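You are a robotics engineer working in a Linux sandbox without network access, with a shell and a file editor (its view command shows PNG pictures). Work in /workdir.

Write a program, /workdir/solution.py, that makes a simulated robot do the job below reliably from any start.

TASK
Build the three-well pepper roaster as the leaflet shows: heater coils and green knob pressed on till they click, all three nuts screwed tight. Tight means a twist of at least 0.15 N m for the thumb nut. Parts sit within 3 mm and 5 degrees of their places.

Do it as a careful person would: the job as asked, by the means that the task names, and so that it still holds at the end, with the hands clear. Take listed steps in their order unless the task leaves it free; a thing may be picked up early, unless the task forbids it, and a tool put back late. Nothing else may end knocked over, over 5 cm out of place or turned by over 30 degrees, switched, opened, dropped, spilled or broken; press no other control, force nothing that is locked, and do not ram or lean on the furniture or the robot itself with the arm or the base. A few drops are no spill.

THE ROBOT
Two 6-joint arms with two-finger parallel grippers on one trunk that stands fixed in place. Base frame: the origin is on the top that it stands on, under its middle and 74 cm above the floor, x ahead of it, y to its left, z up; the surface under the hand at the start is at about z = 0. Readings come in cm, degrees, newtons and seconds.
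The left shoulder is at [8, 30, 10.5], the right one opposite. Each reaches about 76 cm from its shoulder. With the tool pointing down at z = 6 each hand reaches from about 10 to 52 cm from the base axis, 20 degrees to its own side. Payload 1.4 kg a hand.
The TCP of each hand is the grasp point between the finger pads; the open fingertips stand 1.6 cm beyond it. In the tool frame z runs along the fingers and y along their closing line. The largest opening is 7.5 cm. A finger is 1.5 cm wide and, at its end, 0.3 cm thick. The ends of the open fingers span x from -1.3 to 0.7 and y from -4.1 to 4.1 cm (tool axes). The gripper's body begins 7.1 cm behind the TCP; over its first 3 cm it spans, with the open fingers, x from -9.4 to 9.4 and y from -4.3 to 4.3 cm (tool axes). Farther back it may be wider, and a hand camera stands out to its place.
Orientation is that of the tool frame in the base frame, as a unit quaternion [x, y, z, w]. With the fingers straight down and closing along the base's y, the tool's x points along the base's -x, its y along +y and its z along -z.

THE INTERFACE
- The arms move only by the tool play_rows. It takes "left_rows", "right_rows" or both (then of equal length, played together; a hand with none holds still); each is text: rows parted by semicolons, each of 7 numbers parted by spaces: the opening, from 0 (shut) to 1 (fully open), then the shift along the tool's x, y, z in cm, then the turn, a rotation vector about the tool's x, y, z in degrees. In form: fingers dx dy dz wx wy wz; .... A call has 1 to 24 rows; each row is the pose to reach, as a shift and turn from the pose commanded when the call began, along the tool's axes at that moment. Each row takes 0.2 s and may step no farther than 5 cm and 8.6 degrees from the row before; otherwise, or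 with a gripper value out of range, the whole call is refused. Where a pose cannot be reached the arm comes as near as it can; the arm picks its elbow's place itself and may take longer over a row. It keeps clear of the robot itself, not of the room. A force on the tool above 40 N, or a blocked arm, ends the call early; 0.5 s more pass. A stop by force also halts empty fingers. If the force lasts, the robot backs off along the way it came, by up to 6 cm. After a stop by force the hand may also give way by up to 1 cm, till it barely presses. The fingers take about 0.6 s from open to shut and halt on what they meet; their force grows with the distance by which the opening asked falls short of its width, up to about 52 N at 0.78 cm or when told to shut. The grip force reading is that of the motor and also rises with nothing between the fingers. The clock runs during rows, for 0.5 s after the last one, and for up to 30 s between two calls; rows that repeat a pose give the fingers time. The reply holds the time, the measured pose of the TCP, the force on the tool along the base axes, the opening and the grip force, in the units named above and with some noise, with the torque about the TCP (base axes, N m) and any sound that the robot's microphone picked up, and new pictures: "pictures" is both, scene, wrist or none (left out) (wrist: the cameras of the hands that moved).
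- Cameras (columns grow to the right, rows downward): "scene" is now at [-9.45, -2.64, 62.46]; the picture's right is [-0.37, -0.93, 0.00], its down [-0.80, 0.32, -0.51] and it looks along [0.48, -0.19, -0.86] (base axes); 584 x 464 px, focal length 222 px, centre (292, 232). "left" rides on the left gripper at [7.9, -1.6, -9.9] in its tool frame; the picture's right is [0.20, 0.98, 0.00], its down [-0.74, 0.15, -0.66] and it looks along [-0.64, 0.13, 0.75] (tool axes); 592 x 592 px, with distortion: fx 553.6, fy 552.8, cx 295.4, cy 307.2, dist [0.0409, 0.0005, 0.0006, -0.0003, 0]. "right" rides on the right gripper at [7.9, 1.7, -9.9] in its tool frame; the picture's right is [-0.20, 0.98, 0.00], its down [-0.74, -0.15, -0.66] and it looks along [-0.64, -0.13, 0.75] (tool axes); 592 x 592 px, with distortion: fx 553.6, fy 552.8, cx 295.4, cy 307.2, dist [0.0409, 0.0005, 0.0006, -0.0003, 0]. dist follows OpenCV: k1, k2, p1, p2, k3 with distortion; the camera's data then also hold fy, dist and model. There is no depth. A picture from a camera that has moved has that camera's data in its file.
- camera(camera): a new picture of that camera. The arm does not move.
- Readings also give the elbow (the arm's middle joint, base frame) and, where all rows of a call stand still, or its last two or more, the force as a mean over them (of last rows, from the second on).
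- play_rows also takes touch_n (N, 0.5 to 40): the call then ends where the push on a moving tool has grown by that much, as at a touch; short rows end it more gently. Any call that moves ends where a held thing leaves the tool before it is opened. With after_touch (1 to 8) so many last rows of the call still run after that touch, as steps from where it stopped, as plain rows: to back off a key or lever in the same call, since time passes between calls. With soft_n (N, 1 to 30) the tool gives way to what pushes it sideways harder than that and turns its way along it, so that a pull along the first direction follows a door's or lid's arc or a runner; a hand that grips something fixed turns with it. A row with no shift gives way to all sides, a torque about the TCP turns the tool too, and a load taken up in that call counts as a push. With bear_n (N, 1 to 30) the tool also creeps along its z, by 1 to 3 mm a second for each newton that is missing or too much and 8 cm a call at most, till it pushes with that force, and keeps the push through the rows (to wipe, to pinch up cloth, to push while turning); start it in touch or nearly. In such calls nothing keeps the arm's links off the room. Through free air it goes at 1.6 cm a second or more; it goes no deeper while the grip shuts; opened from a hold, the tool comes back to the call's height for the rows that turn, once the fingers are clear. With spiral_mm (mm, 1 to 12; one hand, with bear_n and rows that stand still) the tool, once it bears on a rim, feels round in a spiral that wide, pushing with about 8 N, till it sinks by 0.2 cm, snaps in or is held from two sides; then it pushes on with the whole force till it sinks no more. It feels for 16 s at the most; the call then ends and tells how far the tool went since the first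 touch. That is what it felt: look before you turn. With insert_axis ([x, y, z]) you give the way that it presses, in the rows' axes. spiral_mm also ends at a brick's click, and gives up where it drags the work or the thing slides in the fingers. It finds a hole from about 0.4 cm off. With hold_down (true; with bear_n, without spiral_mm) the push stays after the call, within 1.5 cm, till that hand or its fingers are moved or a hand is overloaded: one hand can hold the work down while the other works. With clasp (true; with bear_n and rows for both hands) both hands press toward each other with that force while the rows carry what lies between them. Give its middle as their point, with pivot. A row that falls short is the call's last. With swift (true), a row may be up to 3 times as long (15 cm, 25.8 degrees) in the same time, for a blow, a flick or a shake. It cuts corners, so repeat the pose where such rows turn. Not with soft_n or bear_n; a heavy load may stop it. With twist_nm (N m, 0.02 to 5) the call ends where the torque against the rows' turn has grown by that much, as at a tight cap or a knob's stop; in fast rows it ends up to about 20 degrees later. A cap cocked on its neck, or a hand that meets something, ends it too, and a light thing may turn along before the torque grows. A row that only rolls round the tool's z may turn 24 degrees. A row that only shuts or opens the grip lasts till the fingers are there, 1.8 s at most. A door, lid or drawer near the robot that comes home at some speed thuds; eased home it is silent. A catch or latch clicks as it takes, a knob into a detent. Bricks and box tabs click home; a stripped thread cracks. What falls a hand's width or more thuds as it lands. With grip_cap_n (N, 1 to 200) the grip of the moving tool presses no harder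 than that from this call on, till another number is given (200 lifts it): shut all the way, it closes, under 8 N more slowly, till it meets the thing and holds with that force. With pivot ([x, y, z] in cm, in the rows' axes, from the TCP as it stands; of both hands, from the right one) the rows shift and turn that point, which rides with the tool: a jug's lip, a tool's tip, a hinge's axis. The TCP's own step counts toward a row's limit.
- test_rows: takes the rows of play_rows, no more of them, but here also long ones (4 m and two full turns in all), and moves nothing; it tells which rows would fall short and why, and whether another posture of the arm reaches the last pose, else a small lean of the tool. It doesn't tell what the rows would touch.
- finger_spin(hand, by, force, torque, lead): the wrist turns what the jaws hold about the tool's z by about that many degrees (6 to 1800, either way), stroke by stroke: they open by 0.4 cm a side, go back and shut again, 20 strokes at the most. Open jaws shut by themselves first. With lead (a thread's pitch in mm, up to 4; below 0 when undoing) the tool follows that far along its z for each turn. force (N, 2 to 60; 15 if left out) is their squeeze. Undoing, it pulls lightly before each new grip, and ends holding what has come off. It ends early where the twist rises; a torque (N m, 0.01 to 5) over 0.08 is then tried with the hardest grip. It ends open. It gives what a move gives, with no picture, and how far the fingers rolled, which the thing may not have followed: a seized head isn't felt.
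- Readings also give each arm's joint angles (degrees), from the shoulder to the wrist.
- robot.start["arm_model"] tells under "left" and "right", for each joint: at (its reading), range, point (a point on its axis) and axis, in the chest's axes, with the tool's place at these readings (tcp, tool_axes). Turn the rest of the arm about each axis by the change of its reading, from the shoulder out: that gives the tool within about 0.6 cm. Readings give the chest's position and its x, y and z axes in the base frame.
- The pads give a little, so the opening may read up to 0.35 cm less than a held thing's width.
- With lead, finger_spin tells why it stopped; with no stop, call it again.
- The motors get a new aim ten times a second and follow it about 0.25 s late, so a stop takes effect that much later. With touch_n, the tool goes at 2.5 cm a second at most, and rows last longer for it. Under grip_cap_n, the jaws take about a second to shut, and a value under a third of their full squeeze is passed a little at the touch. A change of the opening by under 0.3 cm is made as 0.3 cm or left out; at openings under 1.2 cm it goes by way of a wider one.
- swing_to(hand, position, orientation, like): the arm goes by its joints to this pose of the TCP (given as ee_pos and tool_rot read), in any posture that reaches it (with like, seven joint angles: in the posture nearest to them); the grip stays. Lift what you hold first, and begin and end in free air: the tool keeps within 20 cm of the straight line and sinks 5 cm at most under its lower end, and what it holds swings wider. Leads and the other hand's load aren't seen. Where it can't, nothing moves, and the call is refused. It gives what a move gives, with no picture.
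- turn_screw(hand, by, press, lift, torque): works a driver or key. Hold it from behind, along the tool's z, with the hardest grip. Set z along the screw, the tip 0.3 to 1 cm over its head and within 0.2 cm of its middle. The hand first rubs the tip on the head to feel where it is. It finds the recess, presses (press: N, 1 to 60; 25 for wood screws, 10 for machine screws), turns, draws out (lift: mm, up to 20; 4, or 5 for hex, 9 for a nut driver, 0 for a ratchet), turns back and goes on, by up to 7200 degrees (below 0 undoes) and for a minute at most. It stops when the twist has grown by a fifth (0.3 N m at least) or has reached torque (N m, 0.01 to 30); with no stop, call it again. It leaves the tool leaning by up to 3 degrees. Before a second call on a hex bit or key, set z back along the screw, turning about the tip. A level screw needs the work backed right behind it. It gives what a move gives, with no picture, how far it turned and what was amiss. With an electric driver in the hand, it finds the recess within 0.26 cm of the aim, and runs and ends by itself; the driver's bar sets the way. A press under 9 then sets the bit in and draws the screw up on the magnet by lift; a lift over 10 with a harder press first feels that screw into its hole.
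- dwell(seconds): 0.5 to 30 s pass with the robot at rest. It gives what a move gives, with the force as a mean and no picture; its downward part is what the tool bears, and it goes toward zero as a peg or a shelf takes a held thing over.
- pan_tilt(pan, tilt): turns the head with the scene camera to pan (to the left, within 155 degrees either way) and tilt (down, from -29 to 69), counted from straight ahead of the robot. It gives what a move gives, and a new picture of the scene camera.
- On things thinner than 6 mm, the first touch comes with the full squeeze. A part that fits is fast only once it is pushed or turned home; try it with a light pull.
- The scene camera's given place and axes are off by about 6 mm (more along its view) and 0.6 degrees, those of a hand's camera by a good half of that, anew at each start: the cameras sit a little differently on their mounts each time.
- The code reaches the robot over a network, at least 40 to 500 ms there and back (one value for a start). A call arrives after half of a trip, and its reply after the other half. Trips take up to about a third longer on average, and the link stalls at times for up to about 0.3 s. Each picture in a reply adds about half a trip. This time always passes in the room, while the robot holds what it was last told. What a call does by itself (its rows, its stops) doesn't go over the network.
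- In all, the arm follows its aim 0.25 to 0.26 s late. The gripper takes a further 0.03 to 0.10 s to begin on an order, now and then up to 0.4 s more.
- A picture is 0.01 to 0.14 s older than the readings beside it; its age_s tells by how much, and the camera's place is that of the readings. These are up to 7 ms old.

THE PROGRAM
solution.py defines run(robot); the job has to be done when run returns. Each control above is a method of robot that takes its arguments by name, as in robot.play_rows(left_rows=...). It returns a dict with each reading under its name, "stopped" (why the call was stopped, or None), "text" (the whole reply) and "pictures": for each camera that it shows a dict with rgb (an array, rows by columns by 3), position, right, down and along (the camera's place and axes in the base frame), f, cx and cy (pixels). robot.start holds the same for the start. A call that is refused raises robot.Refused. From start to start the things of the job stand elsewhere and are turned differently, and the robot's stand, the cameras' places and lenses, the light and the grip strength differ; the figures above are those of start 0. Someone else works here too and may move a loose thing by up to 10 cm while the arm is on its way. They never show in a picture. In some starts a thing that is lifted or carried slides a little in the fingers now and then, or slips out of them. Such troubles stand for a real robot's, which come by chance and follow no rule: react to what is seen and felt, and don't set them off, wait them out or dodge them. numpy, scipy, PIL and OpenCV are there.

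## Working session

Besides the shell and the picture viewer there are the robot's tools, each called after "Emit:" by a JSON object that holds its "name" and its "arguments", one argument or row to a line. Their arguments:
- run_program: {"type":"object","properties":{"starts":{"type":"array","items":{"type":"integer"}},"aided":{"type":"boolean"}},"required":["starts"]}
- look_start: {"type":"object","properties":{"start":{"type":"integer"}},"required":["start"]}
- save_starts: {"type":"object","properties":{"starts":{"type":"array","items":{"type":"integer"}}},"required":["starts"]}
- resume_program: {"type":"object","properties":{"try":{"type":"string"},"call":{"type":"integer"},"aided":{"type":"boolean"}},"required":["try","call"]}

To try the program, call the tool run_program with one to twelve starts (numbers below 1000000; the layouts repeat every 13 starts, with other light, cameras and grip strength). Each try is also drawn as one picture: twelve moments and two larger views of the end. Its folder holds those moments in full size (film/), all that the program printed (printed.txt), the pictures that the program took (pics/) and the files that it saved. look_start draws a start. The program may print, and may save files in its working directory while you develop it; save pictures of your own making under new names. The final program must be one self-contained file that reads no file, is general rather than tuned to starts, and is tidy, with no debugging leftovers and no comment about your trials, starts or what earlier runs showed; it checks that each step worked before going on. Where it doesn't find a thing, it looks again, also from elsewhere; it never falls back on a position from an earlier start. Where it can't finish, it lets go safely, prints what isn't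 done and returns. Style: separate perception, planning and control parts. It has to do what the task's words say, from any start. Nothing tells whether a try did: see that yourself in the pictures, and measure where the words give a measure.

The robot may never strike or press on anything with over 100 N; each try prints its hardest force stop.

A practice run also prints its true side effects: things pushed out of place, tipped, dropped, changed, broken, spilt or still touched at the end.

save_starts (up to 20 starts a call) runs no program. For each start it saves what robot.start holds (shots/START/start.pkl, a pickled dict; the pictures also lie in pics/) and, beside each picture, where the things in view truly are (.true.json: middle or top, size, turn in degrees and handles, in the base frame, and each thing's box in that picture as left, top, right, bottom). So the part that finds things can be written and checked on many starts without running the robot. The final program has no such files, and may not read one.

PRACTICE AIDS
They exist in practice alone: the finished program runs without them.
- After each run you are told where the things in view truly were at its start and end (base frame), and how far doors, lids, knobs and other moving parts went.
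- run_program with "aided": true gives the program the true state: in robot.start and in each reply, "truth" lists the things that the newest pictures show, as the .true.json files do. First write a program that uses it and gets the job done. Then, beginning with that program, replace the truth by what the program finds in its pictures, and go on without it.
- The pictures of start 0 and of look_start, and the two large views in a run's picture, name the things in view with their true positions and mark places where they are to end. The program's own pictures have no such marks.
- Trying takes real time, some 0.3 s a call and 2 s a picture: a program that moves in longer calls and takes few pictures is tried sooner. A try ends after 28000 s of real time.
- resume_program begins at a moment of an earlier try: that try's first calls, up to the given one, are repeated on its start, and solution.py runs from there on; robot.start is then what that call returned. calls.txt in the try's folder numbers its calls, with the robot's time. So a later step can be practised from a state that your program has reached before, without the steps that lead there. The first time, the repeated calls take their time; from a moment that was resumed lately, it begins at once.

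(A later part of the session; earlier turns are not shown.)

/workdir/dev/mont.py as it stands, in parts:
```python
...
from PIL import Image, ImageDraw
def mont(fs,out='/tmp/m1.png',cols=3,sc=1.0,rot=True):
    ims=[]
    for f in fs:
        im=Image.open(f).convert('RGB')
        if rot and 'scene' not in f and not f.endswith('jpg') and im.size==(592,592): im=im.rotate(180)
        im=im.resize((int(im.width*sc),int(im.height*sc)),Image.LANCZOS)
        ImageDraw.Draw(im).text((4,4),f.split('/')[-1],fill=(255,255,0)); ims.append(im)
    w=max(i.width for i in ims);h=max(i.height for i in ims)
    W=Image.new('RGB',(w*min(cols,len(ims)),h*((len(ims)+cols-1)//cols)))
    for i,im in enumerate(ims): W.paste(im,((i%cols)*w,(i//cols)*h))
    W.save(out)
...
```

Emit:
{"name": "run_program", "arguments": {
  "starts": [64,65,67,72,73,74,75,76,77,79,80,82]
}}

```text
start 64: the program ran to its end; ended at 2674 s after 916 calls; force stops 0; side effects: none; picture: runs/050_start64/film.png
truly, at the start (base frame, cm): roaster base middle [28.4, -25.0, 7.8], turned -90.0 degrees; clay well middle [46.3, -17.1, 5.6], turned -115.0 degrees; clay well middle [45.0, -2.5, 5.6], turned -71.0 degrees; clay well middle [38.4, 14.3, 5.6], turned -68.0 degrees; roaster shell middle [41.4, -48.1, 5.6], turned -61.0 degrees; roaster top plate middle [16.7, -61.7, 1.4], turned -76.0 degrees; well lid middle [9.5, -16.8, 1.6], turned -95.0 degrees; well lid middle [18.8, -2.0, 1.6], turned -111.0 degrees; well lid middle [8.7, 10.8, 1.6], turned -123.0 degrees; heater coil middle [32.7, -6.9, 3.7], turned -91.0 degrees; heater coil middle [30.2, 3.2, 3.7], turned -90.0 degrees; heater coil middle [29.2, 14.4, 3.7], turned -90.0 degrees; thumb nut middle [21.9, -37.1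, 0.7], turned -118.0 degrees; green knob middle [16.6, -13.7, 0.9], turned -70.0 degrees; leaflet middle [65.9, -27.4, 13.3], turned -90.0 degrees
truly, at the end (base frame, cm): roaster base middle [28.4, -25.0, 7.8], turned -90.0 degrees; clay well middle [28.3, -21.0, 8.8], turned -101.0 degrees; clay well middle [35.2, -25.0, 8.8], turned -82.0 degrees; clay well middle [28.4, -29.0, 8.8], turned -119.0 degrees; roaster shell middle [30.5, -25.0, 8.0], turned -8.0 degrees; roaster top plate middle [30.5, -25.0, 15.0], turned 30.0 degrees; well lid middle [28.2, -21.0, 15.3], turned -118.0 degrees; well lid middle [28.3, -29.0, 15.3], turned -174.0 degrees; well lid middle [35.1, -25.0, 15.3], turned 157.0 degrees; heater coil middle [35.1, -25.0, 6.9], turned 147.0 degrees; thumb nut middle [34.1, -31.1, 14.7], turned -102.0 degrees; thumb nut middle [34.0, -18.9, 14.7], turned -69.0 degrees; thumb nut middle [23.5, -25.1, 14.7], turned -10.0 degrees; green knob middle [19.0, -25.1, 3.1], turned -13.0 degrees
Setback: the right arm was stopped in row 7 (right hand): the held thing left the tool; the commanded pose is now the measured one.
Setback: the right arm is too short.
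Setback: the right arm cannot set the lid down.
The roaster is built. Clicks heard: 4. Nuts tightened with: 0.30 N m, 0.35 N m, 0.33 N m.

start 65: the program ran to its end; ended at 3522 s after 1090 calls; force stops 2, the hardest at 40 N; side effects: none; picture: runs/050_start65/film.png
truly, at the start (base frame, cm): roaster base middle [28.4, -25.0, 7.8], turned -90.0 degrees; clay well middle [48.3, -16.6, 5.6], turned -75.0 degrees; clay well middle [38.5, -0.8, 5.6], turned -93.0 degrees; clay well middle [38.9, 10.8, 5.6], turned -110.0 degrees; roaster shell middle [43.9, -48.7, 5.6], turned -88.0 degrees; roaster top plate middle [26.6, -68.1, 1.4], turned -58.0 degrees; well lid middle [10.6, -9.7, 1.6], turned -56.0 degrees; well lid middle [9.8, 1.8, 1.6], turned -70.0 degrees; well lid middle [14.1, 15.3, 1.6], turned -100.0 degrees; heater coil middle [33.7, -10.1, 3.7], turned -96.0 degrees; heater coil middle [28.5, 0.9, 3.7], turned -80.0 degrees; heater coil middle [28.8, 14.5, 3.7], turned -98.0 degrees; thumb nut middle [19.5, -50.2, 0.7], turned -65.0 degrees; green knob middle [19.2, -14.0, 0.9], turned -111.0 degrees; leaflet middle [65.3, -15.7, 13.3], turned -92.0 degrees
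truly, at the end (base frame, cm): roaster base middle [28.4, -25.0, 7.8], turned -90.0 degrees; clay well middle [28.3, -21.0, 8.8], turned -75.0 degrees; clay well middle [35.2, -25.0, 8.8], turned -120.0 degrees; clay well middle [28.3, -29.0, 8.8], turned -162.0 degrees; roaster shell middle [30.5, -24.9, 8.0], turned -36.0 degrees; roaster top plate middle [30.5, -25.0, 15.0], turned 30.0 degrees; well lid middle [35.1, -25.0, 15.3], turned -117.0 degrees; well lid middle [28.2, -29.0, 15.3], turned -137.0 degrees; well lid middle [28.3, -21.0, 15.3], turned -83.0 degrees; heater coil middle [35.1, -25.0, 6.9], turned -111.0 degrees; heater coil middle [28.2, -21.0, 6.9], turned -159.0 degrees; thumb nut middle [34.0, -19.0, 14.7], turned -50.0 degrees; thumb nut middle [34.0, -31.1, 14.7], turned -70.0 degrees; thumb nut middle [23.5, -25.0, 14.7], turned -19.0 degrees; green knob middle [19.0, -25.0, 3.1], turned -51.0 degrees
Setback: the coil is not where it was.
Setback: the right arm was stopped in row 10 (right hand): the held thing left the tool; the commanded pose is now the measured one.
Setback: the right arm was stopped in row 15 (right hand): the force on the tool passed its limit at 40 N (the readings are from after the stop); the commanded pose is now the measured one.
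Setback: the coil does not go in.
The roaster is built. Clicks heard: 4. Nuts tightened with: 0.32 N m, 0.32 N m, 0.34 N m.

start 67: the program ran to its end; ended at 2728 s after 934 calls; force stops 0; side effects: none; picture: runs/050_start67/film.png
truly, at the start (base frame, cm): roaster base middle [26.4, -24.6, 7.8], turned -92.0 degrees; clay well middle [42.5, -7.6, 5.6], turned -90.0 degrees; clay well middle [43.0, 1.7, 5.6], turned -109.0 degrees; clay well middle [38.4, 14.3, 5.6], turned -90.0 degrees; roaster shell middle [40.0, -48.7, 5.6], turned -105.0 degrees; roaster top plate middle [23.2, -64.6, 1.4], turned -57.0 degrees; well lid middle [20.9, -8.5, 1.6], turned -109.0 degrees; well lid middle [12.4, 2.0, 1.6], turned -102.0 degrees; well lid middle [11.6, 12.0, 1.6], turned -75.0 degrees; heater coil middle [32.3, -7.1, 3.7], turned -94.0 degrees; heater coil middle [33.9, 2.6, 3.7], turned -92.0 degrees; heater coil middle [28.9, 12.5, 3.7], turned -89.0 degrees; green knob middle [17.1, -17.1, 0.9], turned -87.0 degrees; leaflet middle [65.0, -20.7, 13.3], turned -95.0 degrees
truly, at the end (base frame, cm): roaster base middle [26.4, -24.6, 7.8], turned -92.0 degrees; clay well middle [26.2, -28.6, 8.8], turned -116.0 degrees; clay well middle [26.4, -20.5, 8.8], turned -117.0 degrees; roaster shell middle [28.6, -24.6, 8.0], turned -57.0 degrees; roaster top plate middle [28.6, -24.6, 15.0], turned 148.0 degrees; well lid middle [26.1, -28.6, 15.3], turned -160.0 degrees; well lid middle [33.2, -24.8, 15.3], turned -168.0 degrees; well lid middle [26.5, -20.6, 15.3], turned -135.0 degrees; heater coil middle [33.1, -24.8, 6.9], turned 31.0 degrees; thumb nut middle [32.3, -18.7, 14.7], turned 80.0 degrees; thumb nut middle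 [31.8, -30.8, 14.7], turned -143.0 degrees; thumb nut middle [21.5, -24.4, 14.7], turned -114.0 degrees; green knob middle [17.0, -24.3, 3.1], turned -67.0 degrees
Setback: the shell is not where it was.
The roaster is built. Clicks heard: 4. Nuts tightened with: 0.37 N m, 0.54 N m, 0.25 N m.

start 72: the program ran to its end; ended at 2408 s after 878 calls; force stops 0; side effects: none; picture: runs/050_start72/film.png
truly, at the start (base frame, cm): roaster base middle [28.4, -25.0, 7.8], turned -90.0 degrees; clay well middle [40.2, -8.4, 5.6], turned -107.0 degrees; clay well middle [37.9, 2.2, 5.6], turned -95.0 degrees; clay well middle [39.5, 12.6, 5.6], turned -117.0 degrees; roaster shell middle [39.0, -50.4, 5.6], turned -97.0 degrees; roaster top plate middle [21.3, -61.7, 1.4], turned -86.0 degrees; well lid middle [16.2, -8.8, 1.6], turned -114.0 degrees; well lid middle [17.9, 2.2, 1.6], turned -101.0 degrees; well lid middle [9.8, 13.2, 1.6], turned -90.0 degrees; heater coil middle [28.3, -8.4, 3.7], turned -88.0 degrees; heater coil middle [28.6, 1.2, 3.7], turned -82.0 degrees; heater coil middle [29.8, 16.6, 3.7], turned -103.0 degrees; green knob middle [13.7, -21.5, 0.9], turned -108.0 degrees; leaflet middle [60.5, -16.0, 13.3], turned -101.0 degrees
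truly, at the end (base frame, cm): roaster base middle [28.4, -25.0, 7.8], turned -90.0 degrees; clay well middle [35.1, -24.9, 8.8], turned -117.0 degrees; clay well middle [28.3, -28.9, 8.8], turned -130.0 degrees; roaster shell middle [30.5, -24.9, 8.0], turned -40.0 degrees; roaster top plate middle [30.5, -25.0, 15.0], turned 30.0 degrees; well lid middle [28.2, -28.9, 15.3], turned -171.0 degrees; well lid middle [28.1, -20.9, 15.3], turned -146.0 degrees; well lid middle [35.1, -25.0, 15.3], turned 173.0 degrees; heater coil middle [28.2, -29.0, 6.9], turned -2.0 degrees; thumb nut middle [23.5, -25.0, 14.7], turned -24.0 degrees; thumb nut middle [34.0, -31.0, 14.7], turned 178.0 degrees; thumb nut middle [34.0, -18.9, 14.7], turned -3.0 degrees; green knob middle [19.0, -25.0, 3.1], turned -56.0 degrees
Setback: the coil is not where it was.
The roaster is built. Clicks heard: 4. Nuts tightened with: 0.52 N m, 0.42 N m, 0.33 N m.

start 73: the program ran to its end; ended at 2504 s after 860 calls; force stops 0; side effects: none; picture: runs/050_start73/film.png
truly, at the start (base frame, cm): roaster base middle [32.6, 5.5, 7.8], turned -91.0 degrees; clay well middle [41.4, 21.9, 5.6], turned -86.0 degrees; clay well middle [37.9, 29.9, 5.6], turned -96.0 degrees; clay well middle [47.8, 34.8, 5.6], turned -101.0 degrees; roaster shell middle [34.1, -16.4, 5.6], turned -87.0 degrees; roaster top plate middle [22.1, -31.3, 1.4], turned -86.0 degrees; well lid middle [18.2, 23.4, 1.6], turned -72.0 degrees; well lid middle [16.4, 32.8, 1.6], turned -78.0 degrees; well lid middle [14.8, 42.6, 1.6], turned -76.0 degrees; heater coil middle [29.4, 20.6, 3.7], turned -92.0 degrees; heater coil middle [28.7, 30.7, 3.7], turned -105.0 degrees; heater coil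 middle [32.5, 43.6, 3.7], turned -60.0 degrees; thumb nut middle [17.6, -7.1, 0.7], turned -77.0 degrees; thumb nut middle [12.7, -8.1, 0.7], turned -80.0 degrees; thumb nut middle [7.5, -10.5, 0.7], turned -73.0 degrees; green knob middle [15.4, 3.6, 0.9], turned -110.0 degrees
truly, at the end (base frame, cm): roaster base middle [32.6, 5.5, 7.8], turned -91.0 degrees; clay well middle [32.5, 9.5, 8.8], turned -68.0 degrees; clay well middle [32.4, 1.6, 8.8], turned -153.0 degrees; roaster shell middle [34.6, 5.4, 8.0], turned -73.0 degrees; roaster top plate middle [34.7, 5.5, 15.0], turned 29.0 degrees; well lid middle [32.4, 1.5, 15.3], turned -125.0 degrees; well lid middle [32.5, 9.5, 15.3], turned -36.0 degrees; well lid middle [39.4, 5.4, 15.3], turned -119.0 degrees; thumb nut middle [38.3, 11.5, 14.7], turned -54.0 degrees; thumb nut middle [38.1, -0.6, 14.7], turned -119.0 degrees; thumb nut middle [27.7, 5.6, 14.7], turned -88.0 degrees; green knob middle [23.2, 5.7, 3.1], turned -139.0 degrees
Setback: the coil is not where it was.
The roaster is built. Clicks heard: 4. Nuts tightened with: 0.26 N m, 0.30 N m, 0.32 N m.

start 74: the program ran to its end; ended at 2381 s after 865 calls; force stops 0; side effects: none; picture: runs/050_start74/film.png
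truly, at the start (base frame, cm): roaster base middle [27.1, -24.7, 7.8], turned -90.0 degrees; clay well middle [42.7, -10.4, 5.6], turned -90.0 degrees; clay well middle [38.6, 2.0, 5.6], turned -71.0 degrees; clay well middle [40.7, 15.0, 5.6], turned -59.0 degrees; roaster shell middle [36.5, -49.0, 5.6], turned -98.0 degrees; roaster top plate middle [18.0, -65.8, 1.4], turned -103.0 degrees; well lid middle [7.6, -15.1, 1.6], turned -119.0 degrees; well lid middle [18.2, 2.1, 1.6], turned -118.0 degrees; well lid middle [20.4, 12.5, 1.6], turned -103.0 degrees; heater coil middle [33.5, -8.0, 3.7], turned -82.0 degrees; heater coil middle [28.8, 3.0, 3.7], turned -87.0 degrees; heater coil middle [30.6, 14.7, 3.7], turned -97.0 degrees; thumb nut middle [16.0, -46.5, 0.7], turned -113.0 degrees; green knob middle [18.3, -18.8, 0.9], turned -117.0 degrees; leaflet middle [59.9, -18.2, 13.3], turned -94.0 degrees
truly, at the end (base frame, cm): roaster base middle [27.1, -24.7, 7.8], turned -90.0 degrees; clay well middle [27.0, -28.7, 8.8], turned -101.0 degrees; clay well middle [33.9, -24.7, 8.8], turned -95.0 degrees; clay well middle [26.9, -20.7, 8.8], turned -85.0 degrees; roaster shell middle [29.1, -24.7, 8.0], turned -41.0 degrees; roaster top plate middle [29.2, -24.7, 15.0], turned 30.0 degrees; well lid middle [33.8, -24.8, 15.3], turned -157.0 degrees; well lid middle [26.9, -28.8, 15.3], turned -177.0 degrees; well lid middle [26.9, -20.7, 15.3], turned -150.0 degrees; heater coil middle [26.9, -28.7, 6.9], turned -65.0 degrees; thumb nut middle [32.7, -18.7, 14.7], turned -151.0 degrees; thumb nut middle [32.7, -30.8, 14.7], turned 142.0 degrees; thumb nut middle [22.2, -24.7, 14.7], turned -32.0 degrees; green knob middle [17.7, -24.7, 3.1],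 turned -112.0 degrees
The roaster is built. Clicks heard: 4. Nuts tightened with: 0.35 N m, 0.37 N m, 0.36 N m.

start 75: the program ran to its end; ended at 2660 s after 833 calls; force stops 0; side effects: none; picture: runs/050_start75/film.png
truly, at the start (base frame, cm): roaster base middle [28.5, -14.0, 7.8], turned -90.0 degrees; clay well middle [47.5, -9.8, 5.6], turned -103.0 degrees; clay well middle [43.1, 8.2, 5.6], turned -93.0 degrees; clay well middle [45.9, 18.4, 5.6], turned -81.0 degrees; roaster shell middle [38.8, -37.6, 5.6], turned -82.0 degrees; roaster top plate middle [21.7, -54.4, 1.4], turned -61.0 degrees; well lid middle [9.5, -8.7, 1.6], turned -65.0 degrees; well lid middle [19.3, 3.0, 1.6], turned -64.0 degrees; well lid middle [15.4, 23.8, 1.6], turned -96.0 degrees; heater coil middle [29.7, 1.4, 3.7], turned -81.0 degrees; heater coil middle [33.1, 11.0, 3.7], turned -98.0 degrees; heater coil middle [33.2, 24.1, 3.7], turned -109.0 degrees; thumb nut middle [24.7, -32.3, 0.7], turned -84.0 degrees; thumb nut middle [16.3, -28.9, 0.7], turned -72.0 degrees; thumb nut middle [22.9, -27.8, 0.7], turned -69.0 degrees; green knob middle [18.0, -6.0, 0.9], turned -98.0 degrees
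truly, at the end (base frame, cm): roaster base middle [28.5, -14.1, 7.8], turned -90.0 degrees; clay well middle [28.3, -18.1, 8.8], turned -112.0 degrees; clay well middle [35.3, -14.0, 8.8], turned -108.0 degrees; clay well middle [28.3, -10.1, 8.8], turned -126.0 degrees; roaster shell middle [30.6, -13.9, 8.0], turned -28.0 degrees; roaster top plate middle [30.7, -14.1, 15.0], turned 30.0 degrees; well lid middle [35.3, -14.1, 15.3], turned -108.0 degrees; well lid middle [28.3, -18.0, 15.3], turned -99.0 degrees; well lid middle [28.3, -10.2, 15.3], turned -62.0 degrees; heater coil middle [28.3, -18.0, 6.9], turned 123.0 degrees; heater coil middle [35.2, -14.0, 6.9], turned -166.0 degrees; thumb nut middle [23.6, -14.1, 14.7], turned -21.0 degrees; thumb nut middle [34.1, -8.0, 14.7], turned 116.0 degrees; thumb nut middle [34.1, -20.1, 14.7], turned -43.0 degrees; green knob middle [19.1, -14.1, 3.1], turned -43.0 degrees
The roaster is built. Clicks heard: 4. Nuts tightened with: 0.34 N m, 0.25 N m, 0.33 N m.

start 76: the program ran to its end; ended at 2484 s after 841 calls; force stops 0; side effects: none; picture: runs/050_start76/film.png
truly, at the start (base frame, cm): roaster base middle [30.3, 5.8, 7.8], turned -89.0 degrees; clay well middle [43.1, 21.6, 5.6], turned -78.0 degrees; clay well middle [41.8, 30.8, 5.6], turned -84.0 degrees; clay well middle [38.5, 39.0, 5.6], turned -99.0 degrees; roaster shell middle [38.2, -16.1, 5.6], turned -92.0 degrees; roaster top plate middle [35.5, -35.5, 1.4], turned -68.0 degrees; well lid middle [8.1, 13.1, 1.6], turned -70.0 degrees; well lid middle [20.5, 24.8, 1.6], turned -97.0 degrees; well lid middle [17.8, 43.8, 1.6], turned -112.0 degrees; heater coil middle [30.7, 20.7, 3.7], turned -91.0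 degrees; heater coil middle [31.6, 29.8, 3.7], turned -98.0 degrees; thumb nut middle [25.4, -12.3, 0.7], turned -86.0 degrees; thumb nut middle [8.8, -2.3, 0.7], turned -68.0 degrees; thumb nut middle [23.0, -19.3, 0.7], turned -57.0 degrees; green knob middle [13.6, 4.3, 0.9], turned -101.0 degrees; leaflet middle [65.8, 12.4, 13.3], turned -91.0 degrees
truly, at the end (base frame, cm): roaster base middle [30.3, 5.8, 7.8], turned -89.0 degrees; clay well middle [30.3, 1.8, 8.8], turned -117.0 degrees; clay well middle [30.2, 9.8, 8.8], turned -113.0 degrees; roaster shell middle [32.5, 5.9, 8.0], turned -70.0 degrees; roaster top plate middle [32.4, 5.9, 15.0], turned 32.0 degrees; well lid middle [30.1, 9.7, 15.3], turned -52.0 degrees; well lid middle [30.3, 1.8, 15.3], turned -153.0 degrees; well lid middle [37.0, 6.0, 15.3], turned 137.0 degrees; thumb nut middle [25.4, 5.7, 14.7], turned -95.0 degrees; thumb nut middle [36.1, -0.1, 14.7], turned 168.0 degrees; thumb nut middle [35.8, 12.0, 14.7], turned -27.0 degrees; green knob middle [20.9, 5.6, 3.1], turned -143.0 degrees
The roaster is built. Clicks heard: 4. Nuts tightened with: 0.27 N m, 0.32 N m, 0.35 N m.

start 77: the program ran to its end; ended at 2579 s after 867 calls; force stops 0; side effects: none; picture: runs/050_start77/film.png
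truly, at the start (base frame, cm): roaster base middle [28.4, -25.0, 7.8], turned -90.0 degrees; clay well middle [46.3, -17.1, 5.6], turned -115.0 degrees; clay well middle [45.0, -2.5, 5.6], turned -71.0 degrees; clay well middle [38.4, 14.3, 5.6], turned -68.0 degrees; roaster shell middle [41.4, -48.1, 5.6], turned -61.0 degrees; roaster top plate middle [16.7, -61.7, 1.4], turned -76.0 degrees; well lid middle [9.5, -16.8, 1.6], turned -95.0 degrees; well lid middle [18.8, -2.0, 1.6], turned -111.0 degrees; well lid middle [8.7, 10.8, 1.6], turned -123.0 degrees; heater coil middle [32.7, -6.9, 3.7], turned -91.0 degrees; heater coil middle [30.2, 3.2, 3.7], turned -90.0 degrees; heater coil middle [29.2, 14.4, 3.7], turned -90.0 degrees; thumb nut middle [21.9, -37.1, 0.7], turned -118.0 degrees; green knob middle [16.6, -13.7, 0.9], turned -70.0 degrees; leaflet middle [65.9, -27.4, 13.3], turned -90.0 degrees
truly, at the end (base frame, cm): roaster base middle [28.4, -25.0, 7.8], turned -90.0 degrees; clay well middle [28.3, -21.1, 8.8], turned -59.0 degrees; clay well middle [28.3, -29.0, 8.8], turned -124.0 degrees; roaster shell middle [30.5, -25.0, 8.0], turned -8.0 degrees; roaster top plate middle [30.6, -25.0, 15.0], turned 30.0 degrees; well lid middle [28.3, -21.0, 15.3], turned -113.0 degrees; well lid middle [28.3, -29.0, 15.3], turned -179.0 degrees; well lid middle [35.1, -25.0, 15.3], turned 157.0 degrees; heater coil middle [28.2, -21.1, 6.9], turned 10.0 degrees; thumb nut middle [34.1, -31.1, 14.7], turned -86.0 degrees; thumb nut middle [23.5, -25.1, 14.7], turned -70.0 degrees; thumb nut middle [34.0, -18.9, 14.7], turned -8.0 degrees; green knob middle [19.0, -25.1, 3.1], turned -19.0 degrees
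Setback: the right arm was stopped in row 8 (right hand): the held thing left the tool; the commanded pose is now the measured one.
Setback: the shell is not where it was.
The roaster is built. Clicks heard: 4. Nuts tightened with: 0.28 N m, 0.41 N m, 0.36 N m.

start 79: the program ran to its end; ended at 2256 s after 833 calls; force stops 0; side effects: none; picture: runs/050_start79/film.png
truly, at the start (base frame, cm): roaster base middle [28.4, -15.0, 7.8], turned -90.0 degrees; clay well middle [42.5, 1.4, 5.6], turned -103.0 degrees; clay well middle [43.6, 11.3, 5.6], turned -101.0 degrees; clay well middle [38.6, 20.8, 5.6], turned -77.0 degrees; roaster shell middle [38.5, -40.3, 5.6], turned -109.0 degrees; roaster top plate middle [18.6, -54.0, 1.4], turned -68.0 degrees; well lid middle [14.7, 1.0, 1.6], turned -125.0 degrees; well lid middle [19.0, 11.0, 1.6], turned -99.0 degrees; well lid middle [10.8, 11.4, 1.6], turned -91.0 degrees; heater coil middle [28.4, 2.2, 3.7], turned -82.0 degrees; heater coil middle [31.4, 12.1, 3.7], turned -91.0 degrees; heater coil middle [29.2, 23.5, 3.7], turned -90.0 degrees; thumb nut middle [12.8, -16.1, 0.7], turned -78.0 degrees; thumb nut middle [13.9, -28.8, 0.7], turned -118.0 degrees; thumb nut middle [22.3, -33.5, 0.7], turned -109.0 degrees; green knob middle [13.5, -8.2, 0.9], turned -83.0 degrees
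truly, at the end (base frame, cm): roaster base middle [28.4, -15.0, 7.8], turned -90.0 degrees; clay well middle [28.2, -18.9, 8.8], turned -147.0 degrees; clay well middle [28.3, -11.1, 8.8], turned -123.0 degrees; roaster shell middle [30.6, -15.0, 8.0], turned -50.0 degrees; roaster top plate middle [30.5, -15.0, 15.0], turned 30.0 degrees; well lid middle [35.1, -14.9, 15.3], turned -170.0 degrees; well lid middle [28.2, -18.9, 15.3], turned -144.0 degrees; well lid middle [28.2, -11.0, 15.3], turned -139.0 degrees; heater coil middle [28.2, -19.0, 6.9], turned -137.0 degrees; heater coil middle [28.2, -11.0, 6.9], turned -143.0 degrees; heater coil middle [35.1, -15.0, 6.9], turned -138.0 degrees; thumb nut middle [23.5, -15.0, 14.7], turned -71.0 degrees; thumb nut middle [34.0, -8.9, 14.7], turned 69.0 degrees; thumb nut middle [34.0, -21.1, 14.7], turned -65.0 degrees; green knob middle [19.0, -15.0, 3.1], turned -19.0 degrees
The roaster is built. Clicks heard: 4. Nuts tightened with: 0.60 N m, 0.47 N m, 0.32 N m.

start 80: the program ran to its end; ended at 2330 s after 865 calls; force stops 0; side effects: none; picture: runs/050_start80/film.png
truly, at the start (base frame, cm): roaster base middle [26.5, -24.6, 7.8], turned -92.0 degrees; clay well middle [42.5, -7.6, 5.6], turned -90.0 degrees; clay well middle [43.0, 1.7, 5.6], turned -109.0 degrees; clay well middle [38.4, 14.3, 5.6], turned -90.0 degrees; roaster shell middle [40.0, -48.7, 5.6], turned -105.0 degrees; roaster top plate middle [23.2, -64.6, 1.4], turned -57.0 degrees; well lid middle [20.9, -8.5, 1.6], turned -109.0 degrees; well lid middle [12.4, 2.0, 1.6], turned -102.0 degrees; well lid middle [11.6, 12.0, 1.6], turned -75.0 degrees; heater coil middle [32.3, -7.1, 3.7], turned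 -94.0 degrees; heater coil middle [33.9, 2.6, 3.7], turned -92.0 degrees; heater coil middle [28.9, 12.5, 3.7], turned -89.0 degrees; green knob middle [17.1, -17.1, 0.9], turned -87.0 degrees; leaflet middle [65.0, -20.7, 13.3], turned -95.0 degrees
truly, at the end (base frame, cm): roaster base middle [26.4, -24.6, 7.8], turned -92.0 degrees; clay well middle [26.2, -28.5, 8.8], turned -117.0 degrees; roaster shell middle [28.5, -24.6, 8.0], turned -53.0 degrees; roaster top plate middle [28.6, -24.7, 15.0], turned 148.0 degrees; well lid middle [26.1, -28.6, 15.3], turned -161.0 degrees; well lid middle [26.4, -20.6, 15.3], turned -152.0 degrees; well lid middle [33.2, -24.7, 15.3], turned -160.0 degrees; heater coil middle [33.1, -24.8, 6.9], turned 37.0 degrees; thumb nut middle [32.2, -18.7, 14.7], turned 75.0 degrees; thumb nut middle [31.8, -30.9, 14.7], turned -57.0 degrees; thumb nut middle [21.5, -24.4, 14.7], turned -54.0 degrees; green knob middle [17.0, -24.3, 3.1], turned -63.0 degrees
The roaster is built. Clicks heard: 4. Nuts tightened with: 0.40 N m, 0.40 N m, 0.42 N m.

start 82: the program ran to its end; ended at 2327 s after 826 calls; force stops 0; side effects: none; picture: runs/050_start82/film.png
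truly, at the start (base frame, cm): roaster base middle [30.0, 5.5, 7.8], turned -88.0 degrees; clay well middle [40.5, 22.3, 5.6], turned -86.0 degrees; clay well middle [38.0, 32.6, 5.6], turned -94.0 degrees; clay well middle [39.9, 43.9, 5.6], turned -70.0 degrees; roaster shell middle [40.6, -20.7, 5.6], turned -71.0 degrees; roaster top plate middle [27.5, -36.8, 1.4], turned -72.0 degrees; well lid middle [6.5, 12.6, 1.6], turned -66.0 degrees; well lid middle [20.4, 32.9, 1.6], turned -109.0 degrees; well lid middle [13.6, 41.5, 1.6], turned -91.0 degrees; heater coil middle [30.9, 21.1, 3.7], turned -97.0 degrees; heater coil middle [29.4, 30.8, 3.7], turned -92.0 degrees; thumb nut middle [13.5, 3.3, 0.7], turned -85.0 degrees; thumb nut middle [14.2, -3.5, 0.7], turned -116.0 degrees; thumb nut middle [12.1, -16.0, 0.7], turned -117.0 degrees; green knob middle [14.7, 14.5, 0.9], turned -103.0 degrees; leaflet middle [63.1, 15.9, 13.3], turned -85.0 degrees
truly, at the end (base frame, cm): roaster base middle [30.0, 5.5, 7.8], turned -88.0 degrees; clay well middle [29.7, 9.5, 8.8], turned -126.0 degrees; clay well middle [30.1, 1.5, 8.8], turned -150.0 degrees; clay well middle [36.9, 5.8, 8.8], turned -157.0 degrees; roaster shell middle [32.2, 5.6, 8.0], turned -28.0 degrees; roaster top plate middle [32.1, 5.6, 15.0], turned 33.0 degrees; well lid middle [30.0, 1.4, 15.3], turned -57.0 degrees; well lid middle [36.8, 5.8, 15.3], turned 162.0 degrees; well lid middle [29.7, 9.4, 15.3], turned -137.0 degrees; thumb nut middle [25.1, 5.3, 14.7], turned -77.0 degrees; thumb nut middle [35.4, 11.8, 14.7], turned -89.0 degrees; thumb nut middle [35.9, -0.4, 14.7], turned -127.0 degrees; green knob middle [20.7, 5.1, 3.1], turned -128.0 degrees
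The roaster is built. Clicks heard: 4. Nuts tightened with: 0.41 N m, 0.34 N m, 0.35 N m.
```

```bash
cd /workdir; cmp solution.py dev/bak/final3/solution.py && echo same; ls runs/050_start65; ls runs/050_start65/film; for s in 64 65 77; do echo == $s; grep -n -i "left the\|limit\|thud\|click\|pop" runs/050_start$s/calls.txt | cut -c1-220 | head -20; done; head -5 runs/050_start65/calls.txt | cut -c1-200
```

```text
same
calls.txt
film
film.png
pics
printed.txt
solution.py
00_0s.png
01_72s.png
02_219s.png
03_447s.png
04_872s.png
05_1146s.png
06_1574s.png
07_2015s.png
08_2438s.png
09_2814s.png
10_3271s.png
11_3522s.png
== 64
== 65
== 77
1 4.0 s play_rows
2 8.4 s play_rows
3 11.4 s play_rows
4 15.0 s play_rows
5 15.4 s camera
```

View /workdir/runs/050_start65/film.png

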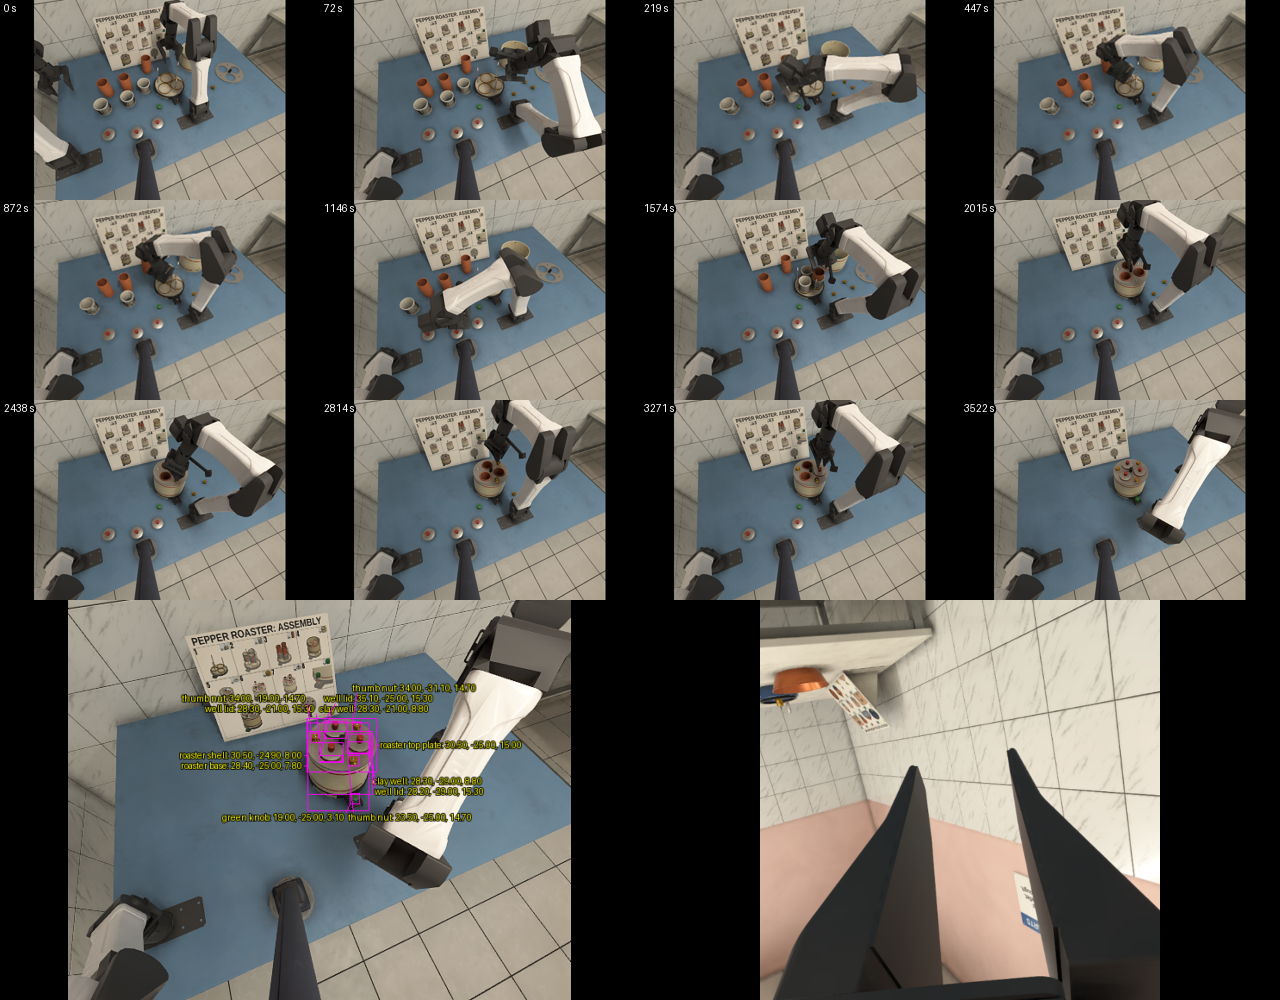

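```bash
cd /workdir/runs; for s in 64 65 77; do echo == $s; awk '{ $1="";$2="";$3=""; print }' 050_start$s/calls.txt | sort | uniq -c | cut -c1-200| head; ls 050_start$s/pics/*.png | wc -l; done; ls 050_start65/pics | grep png | head -100 | tr '\n' ' '; cat 050_start65/printed.txt | cut -c1-200
python - <<'E'
import cv2,glob,numpy as np
ims=[]
for s in (64,65,67,72,73,74,75,76,77,79,80,82):
    im=cv2.imread(sorted(glob.glob(f'/workdir/runs/050_start{s}/film/*.png'))[-1]); h,w=im.shape[:2]
    im=cv2.resize(im[:int(.75*h),int(.05*w):int(.85*w)],(480,360),interpolation=cv2.INTER_CUBIC); cv2.putText(im,str(s),(5,20),0,.7,(0,255,255),2); ims.append(im)
cv2.imwrite('/tmp/m1.png',np.vstack([np.hstack(ims[k:k+4]) for k in (0,4,8)]))
E
```

```text
== 64
     23    camera
    893    play_rows
202
== 65
     24    camera
   1066    play_rows
242
== 77
     22    camera
    845    play_rows
186
000_left.png 000_right.png 000_scene.png 007_scene.png 011_scene.png 017_right.png 022_left.png 026_right.png 028_scene.png 032_right.png 039_right.png 042_scene.png 046_scene.png 048_left.png 054_right.png 061_right.png 065_right.png 068_right.png 072_scene.png 074_scene.png 076_right.png 079_right.png 083_right.png 086_right.png 092_right.png 096_right.png 1001_right.png 1020_right.png 1040_right.png 1051_scene.png 1053_right.png 1055_right.png 1057_right.png 1061_right.png 1063_right.png 1066_right.png 1068_right.png 106_scene.png 1072_right.png 1073_scene.png 1075_right.png 1081_right.png 1083_right.png 1085_right.png 1088_right.png 108_right.png 1090_right.png 1092_right.png 1094_right.png 1098_right.png 1099_scene.png 1101_right.png 1104_right.png 1106_right.png 1109_right.png 1111_right.png 1114_right.png 1118_right.png 111_right.png 1122_right.png 1123_scene.png 1125_right.png 1127_right.png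 1129_right.png 1132_right.png 1135_right.png 1138_right.png 1140_right.png 1148_right.png 114_right.png 118_right.png 123_right.png 128_right.png 132_right.png 138_right.png 143_right.png 149_right.png 154_right.png 160_right.png 165_right.png 171_right.png 175_right.png 181_right.png 187_right.png 191_right.png 197_right.png 202_right.png 208_right.png 212_right.png 216_right.png 221_right.png 227_right.png 232_right.png 237_right.png 242_right.png 248_right.png 253_right.png 257_right.png 263_right.png 268_right.png Setback: the coil is not where it was.
Setback: the right arm was stopped in row 10 (right hand): the held thing left the tool; the commanded pose is now the measured one.
Setback: the right arm was stopped in row 15 (right hand): the force on the tool passed its limit at 40 N (the readings are from after the stop); the commanded pose is now the measured one.
Setback: the coil does not go in.
The roaster is built. Clicks heard: 4. Nuts tightened with: 0.32 N m, 0.32 N m, 0.34 N m.
```

View /tmp/m1.png

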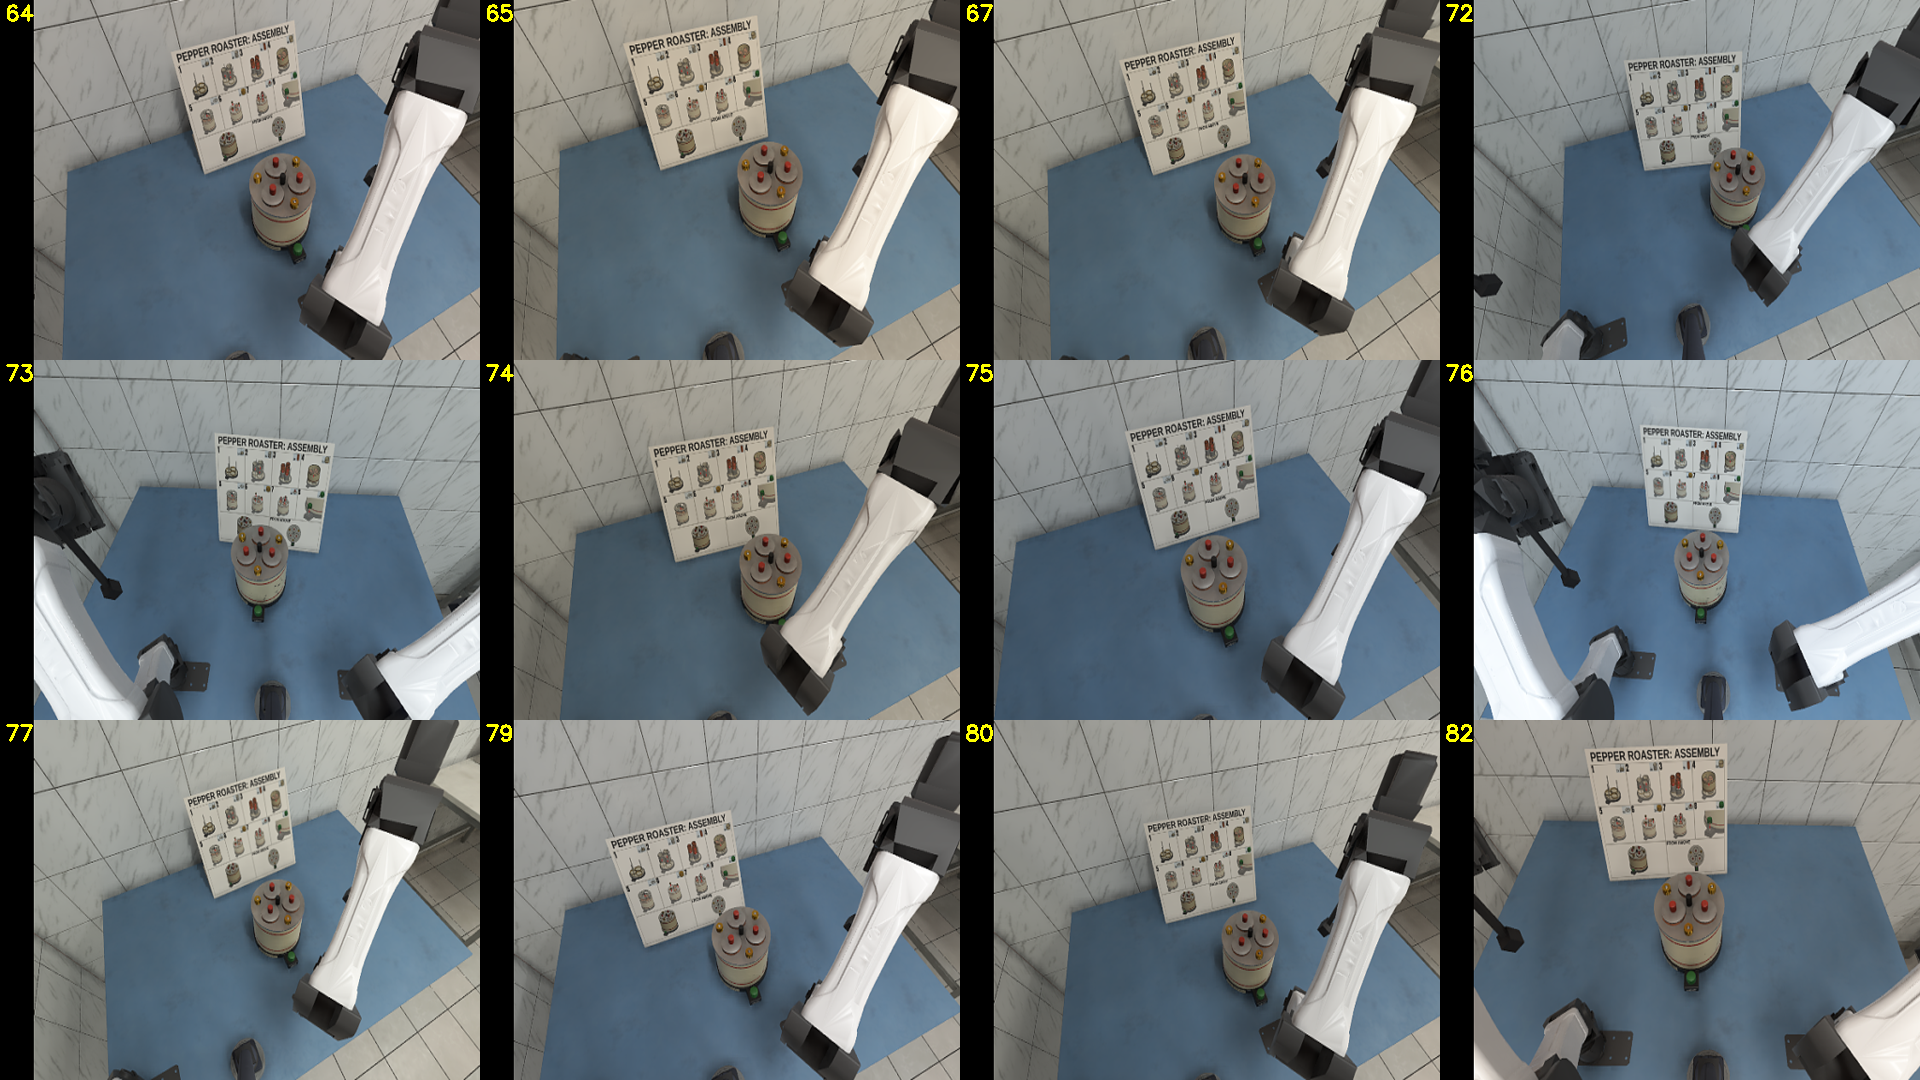

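```bash
cd /workdir/runs; python - <<'E'
import cv2,glob,os,numpy as np
def pics(s): return sorted(glob.glob(f'/workdir/runs/050_start{s}/pics/*.png'),key=lambda f:int(os.path.basename(f).split('_')[0]))
def sh(fs,out,cols=10,sz=190):
    ims=[]
    for f in fs:
        im=cv2.imread(f); im=im if 'scene' in f else im[::-1,::-1]
        im=np.ascontiguousarray(cv2.resize(im,(sz,sz),interpolation=cv2.INTER_AREA)); cv2.putText(im,os.path.basename(f)[:-4],(3,14),0,.45,(0,255,255),1); ims.append(im)
    ims+=[np.zeros_like(ims[0])]*(-len(ims)%cols)
    cv2.imwrite(out,np.vstack([np.hstack(ims[k:k+cols]) for k in range(0,len(ims),cols)]))
n=lambda f:int(os.path.basename(f).split('_')[0])
sh([f for f in pics(65) if 28<=n(f)<=330][:70],'/tmp/m1.png')
for s in (64,77): print(s,[os.path.basename(f)[:-4] for f in pics(s) if 'scene' in f])
E
```

```text
64 ['000_scene', '007_scene', '011_scene', '022_scene', '072_scene', '090_scene', '092_scene', '132_scene', '166_scene', '193_scene', '233_scene', '262_scene', '292_scene', '321_scene', '341_scene', '380_scene', '406_scene', '566_scene', '707_scene', '847_scene', '869_scene', '898_scene', '920_scene', '946_scene']
77 ['000_scene', '007_scene', '011_scene', '022_scene', '079_scene', '096_scene', '098_scene', '134_scene', '173_scene', '207_scene', '239_scene', '284_scene', '292_scene', '294_scene', '315_scene', '354_scene', '382_scene', '532_scene', '673_scene', '813_scene', '841_scene', '870_scene', '893_scene']
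```

View /tmp/m1.png

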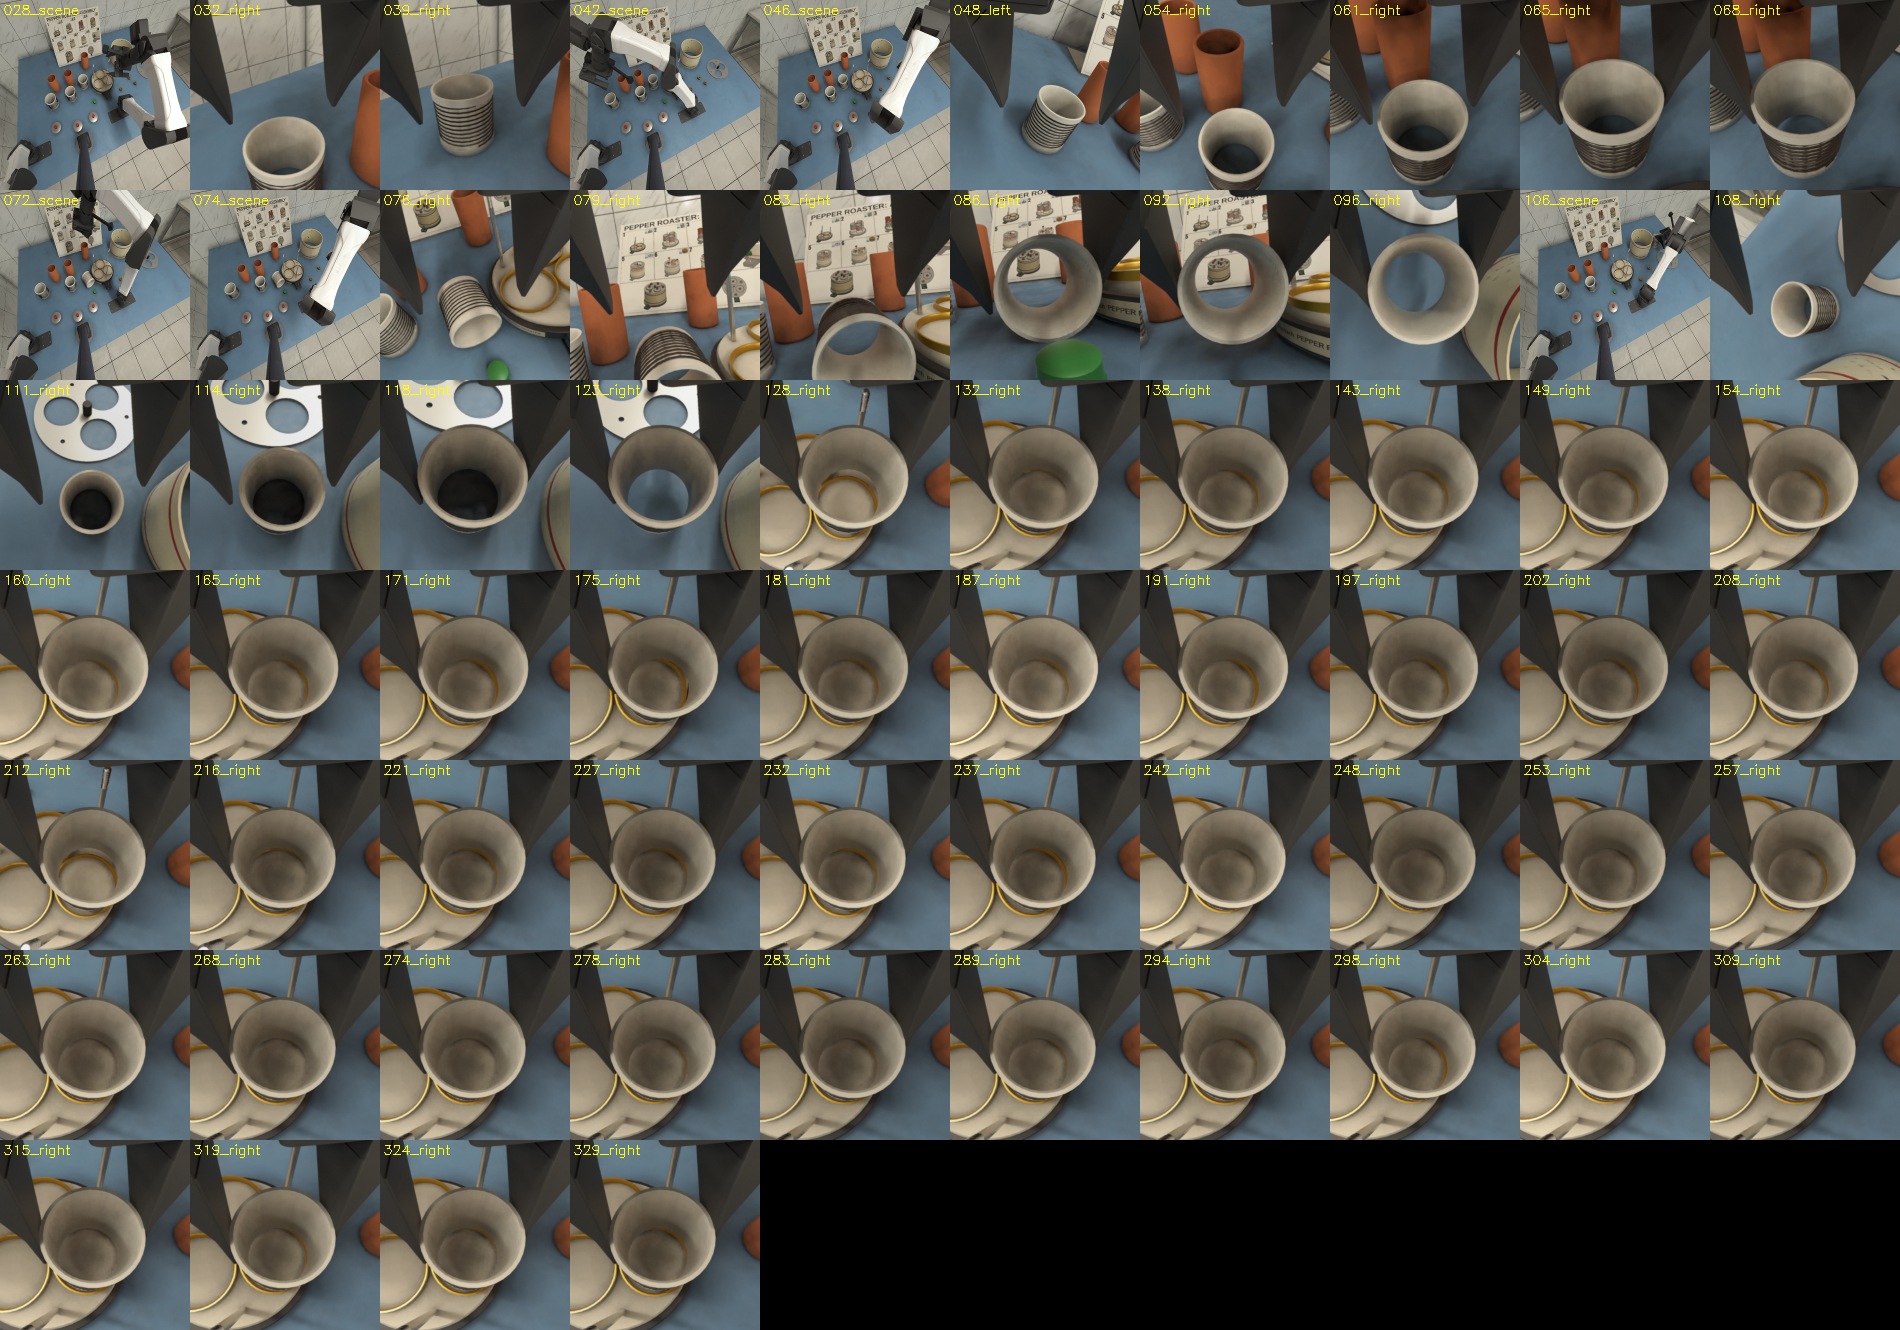

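```bash
cd /workdir/runs; python - <<'E'
import cv2,glob,os,numpy as np
def pics(s): return sorted(glob.glob(f'/workdir/runs/050_start{s}/pics/*.png'),key=lambda f:int(os.path.basename(f).split('_')[0]))
def sh(fs,out,cols=10,sz=190):
    ims=[]
    for f in fs:
        im=cv2.imread(f); im=im if 'scene' in f else im[::-1,::-1]
        im=np.ascontiguousarray(cv2.resize(im,(sz,sz),interpolation=cv2.INTER_AREA)); cv2.putText(im,f.split('start')[1][:2]+':'+os.path.basename(f)[:-4],(3,14),0,.45,(0,255,255),1); ims.append(im)
    ims+=[np.zeros_like(ims[0])]*(-len(ims)%cols)
    cv2.imwrite(out,np.vstack([np.hstack(ims[k:k+cols]) for k in range(0,len(ims),cols)]))
n=lambda f:int(os.path.basename(f).split('_')[0])
sh([f for f in pics(65) if n(f)>=329][:10]+[f for f in pics(64) if n(f)>=72][:10]+[f for f in pics(64) if n(f)>=869][:20]+[f for f in pics(77) if n(f)>=79][:10]+[f for f in pics(77) if n(f)>=284][:10],'/tmp/m1.png')
E
```

```text
(no output)
```

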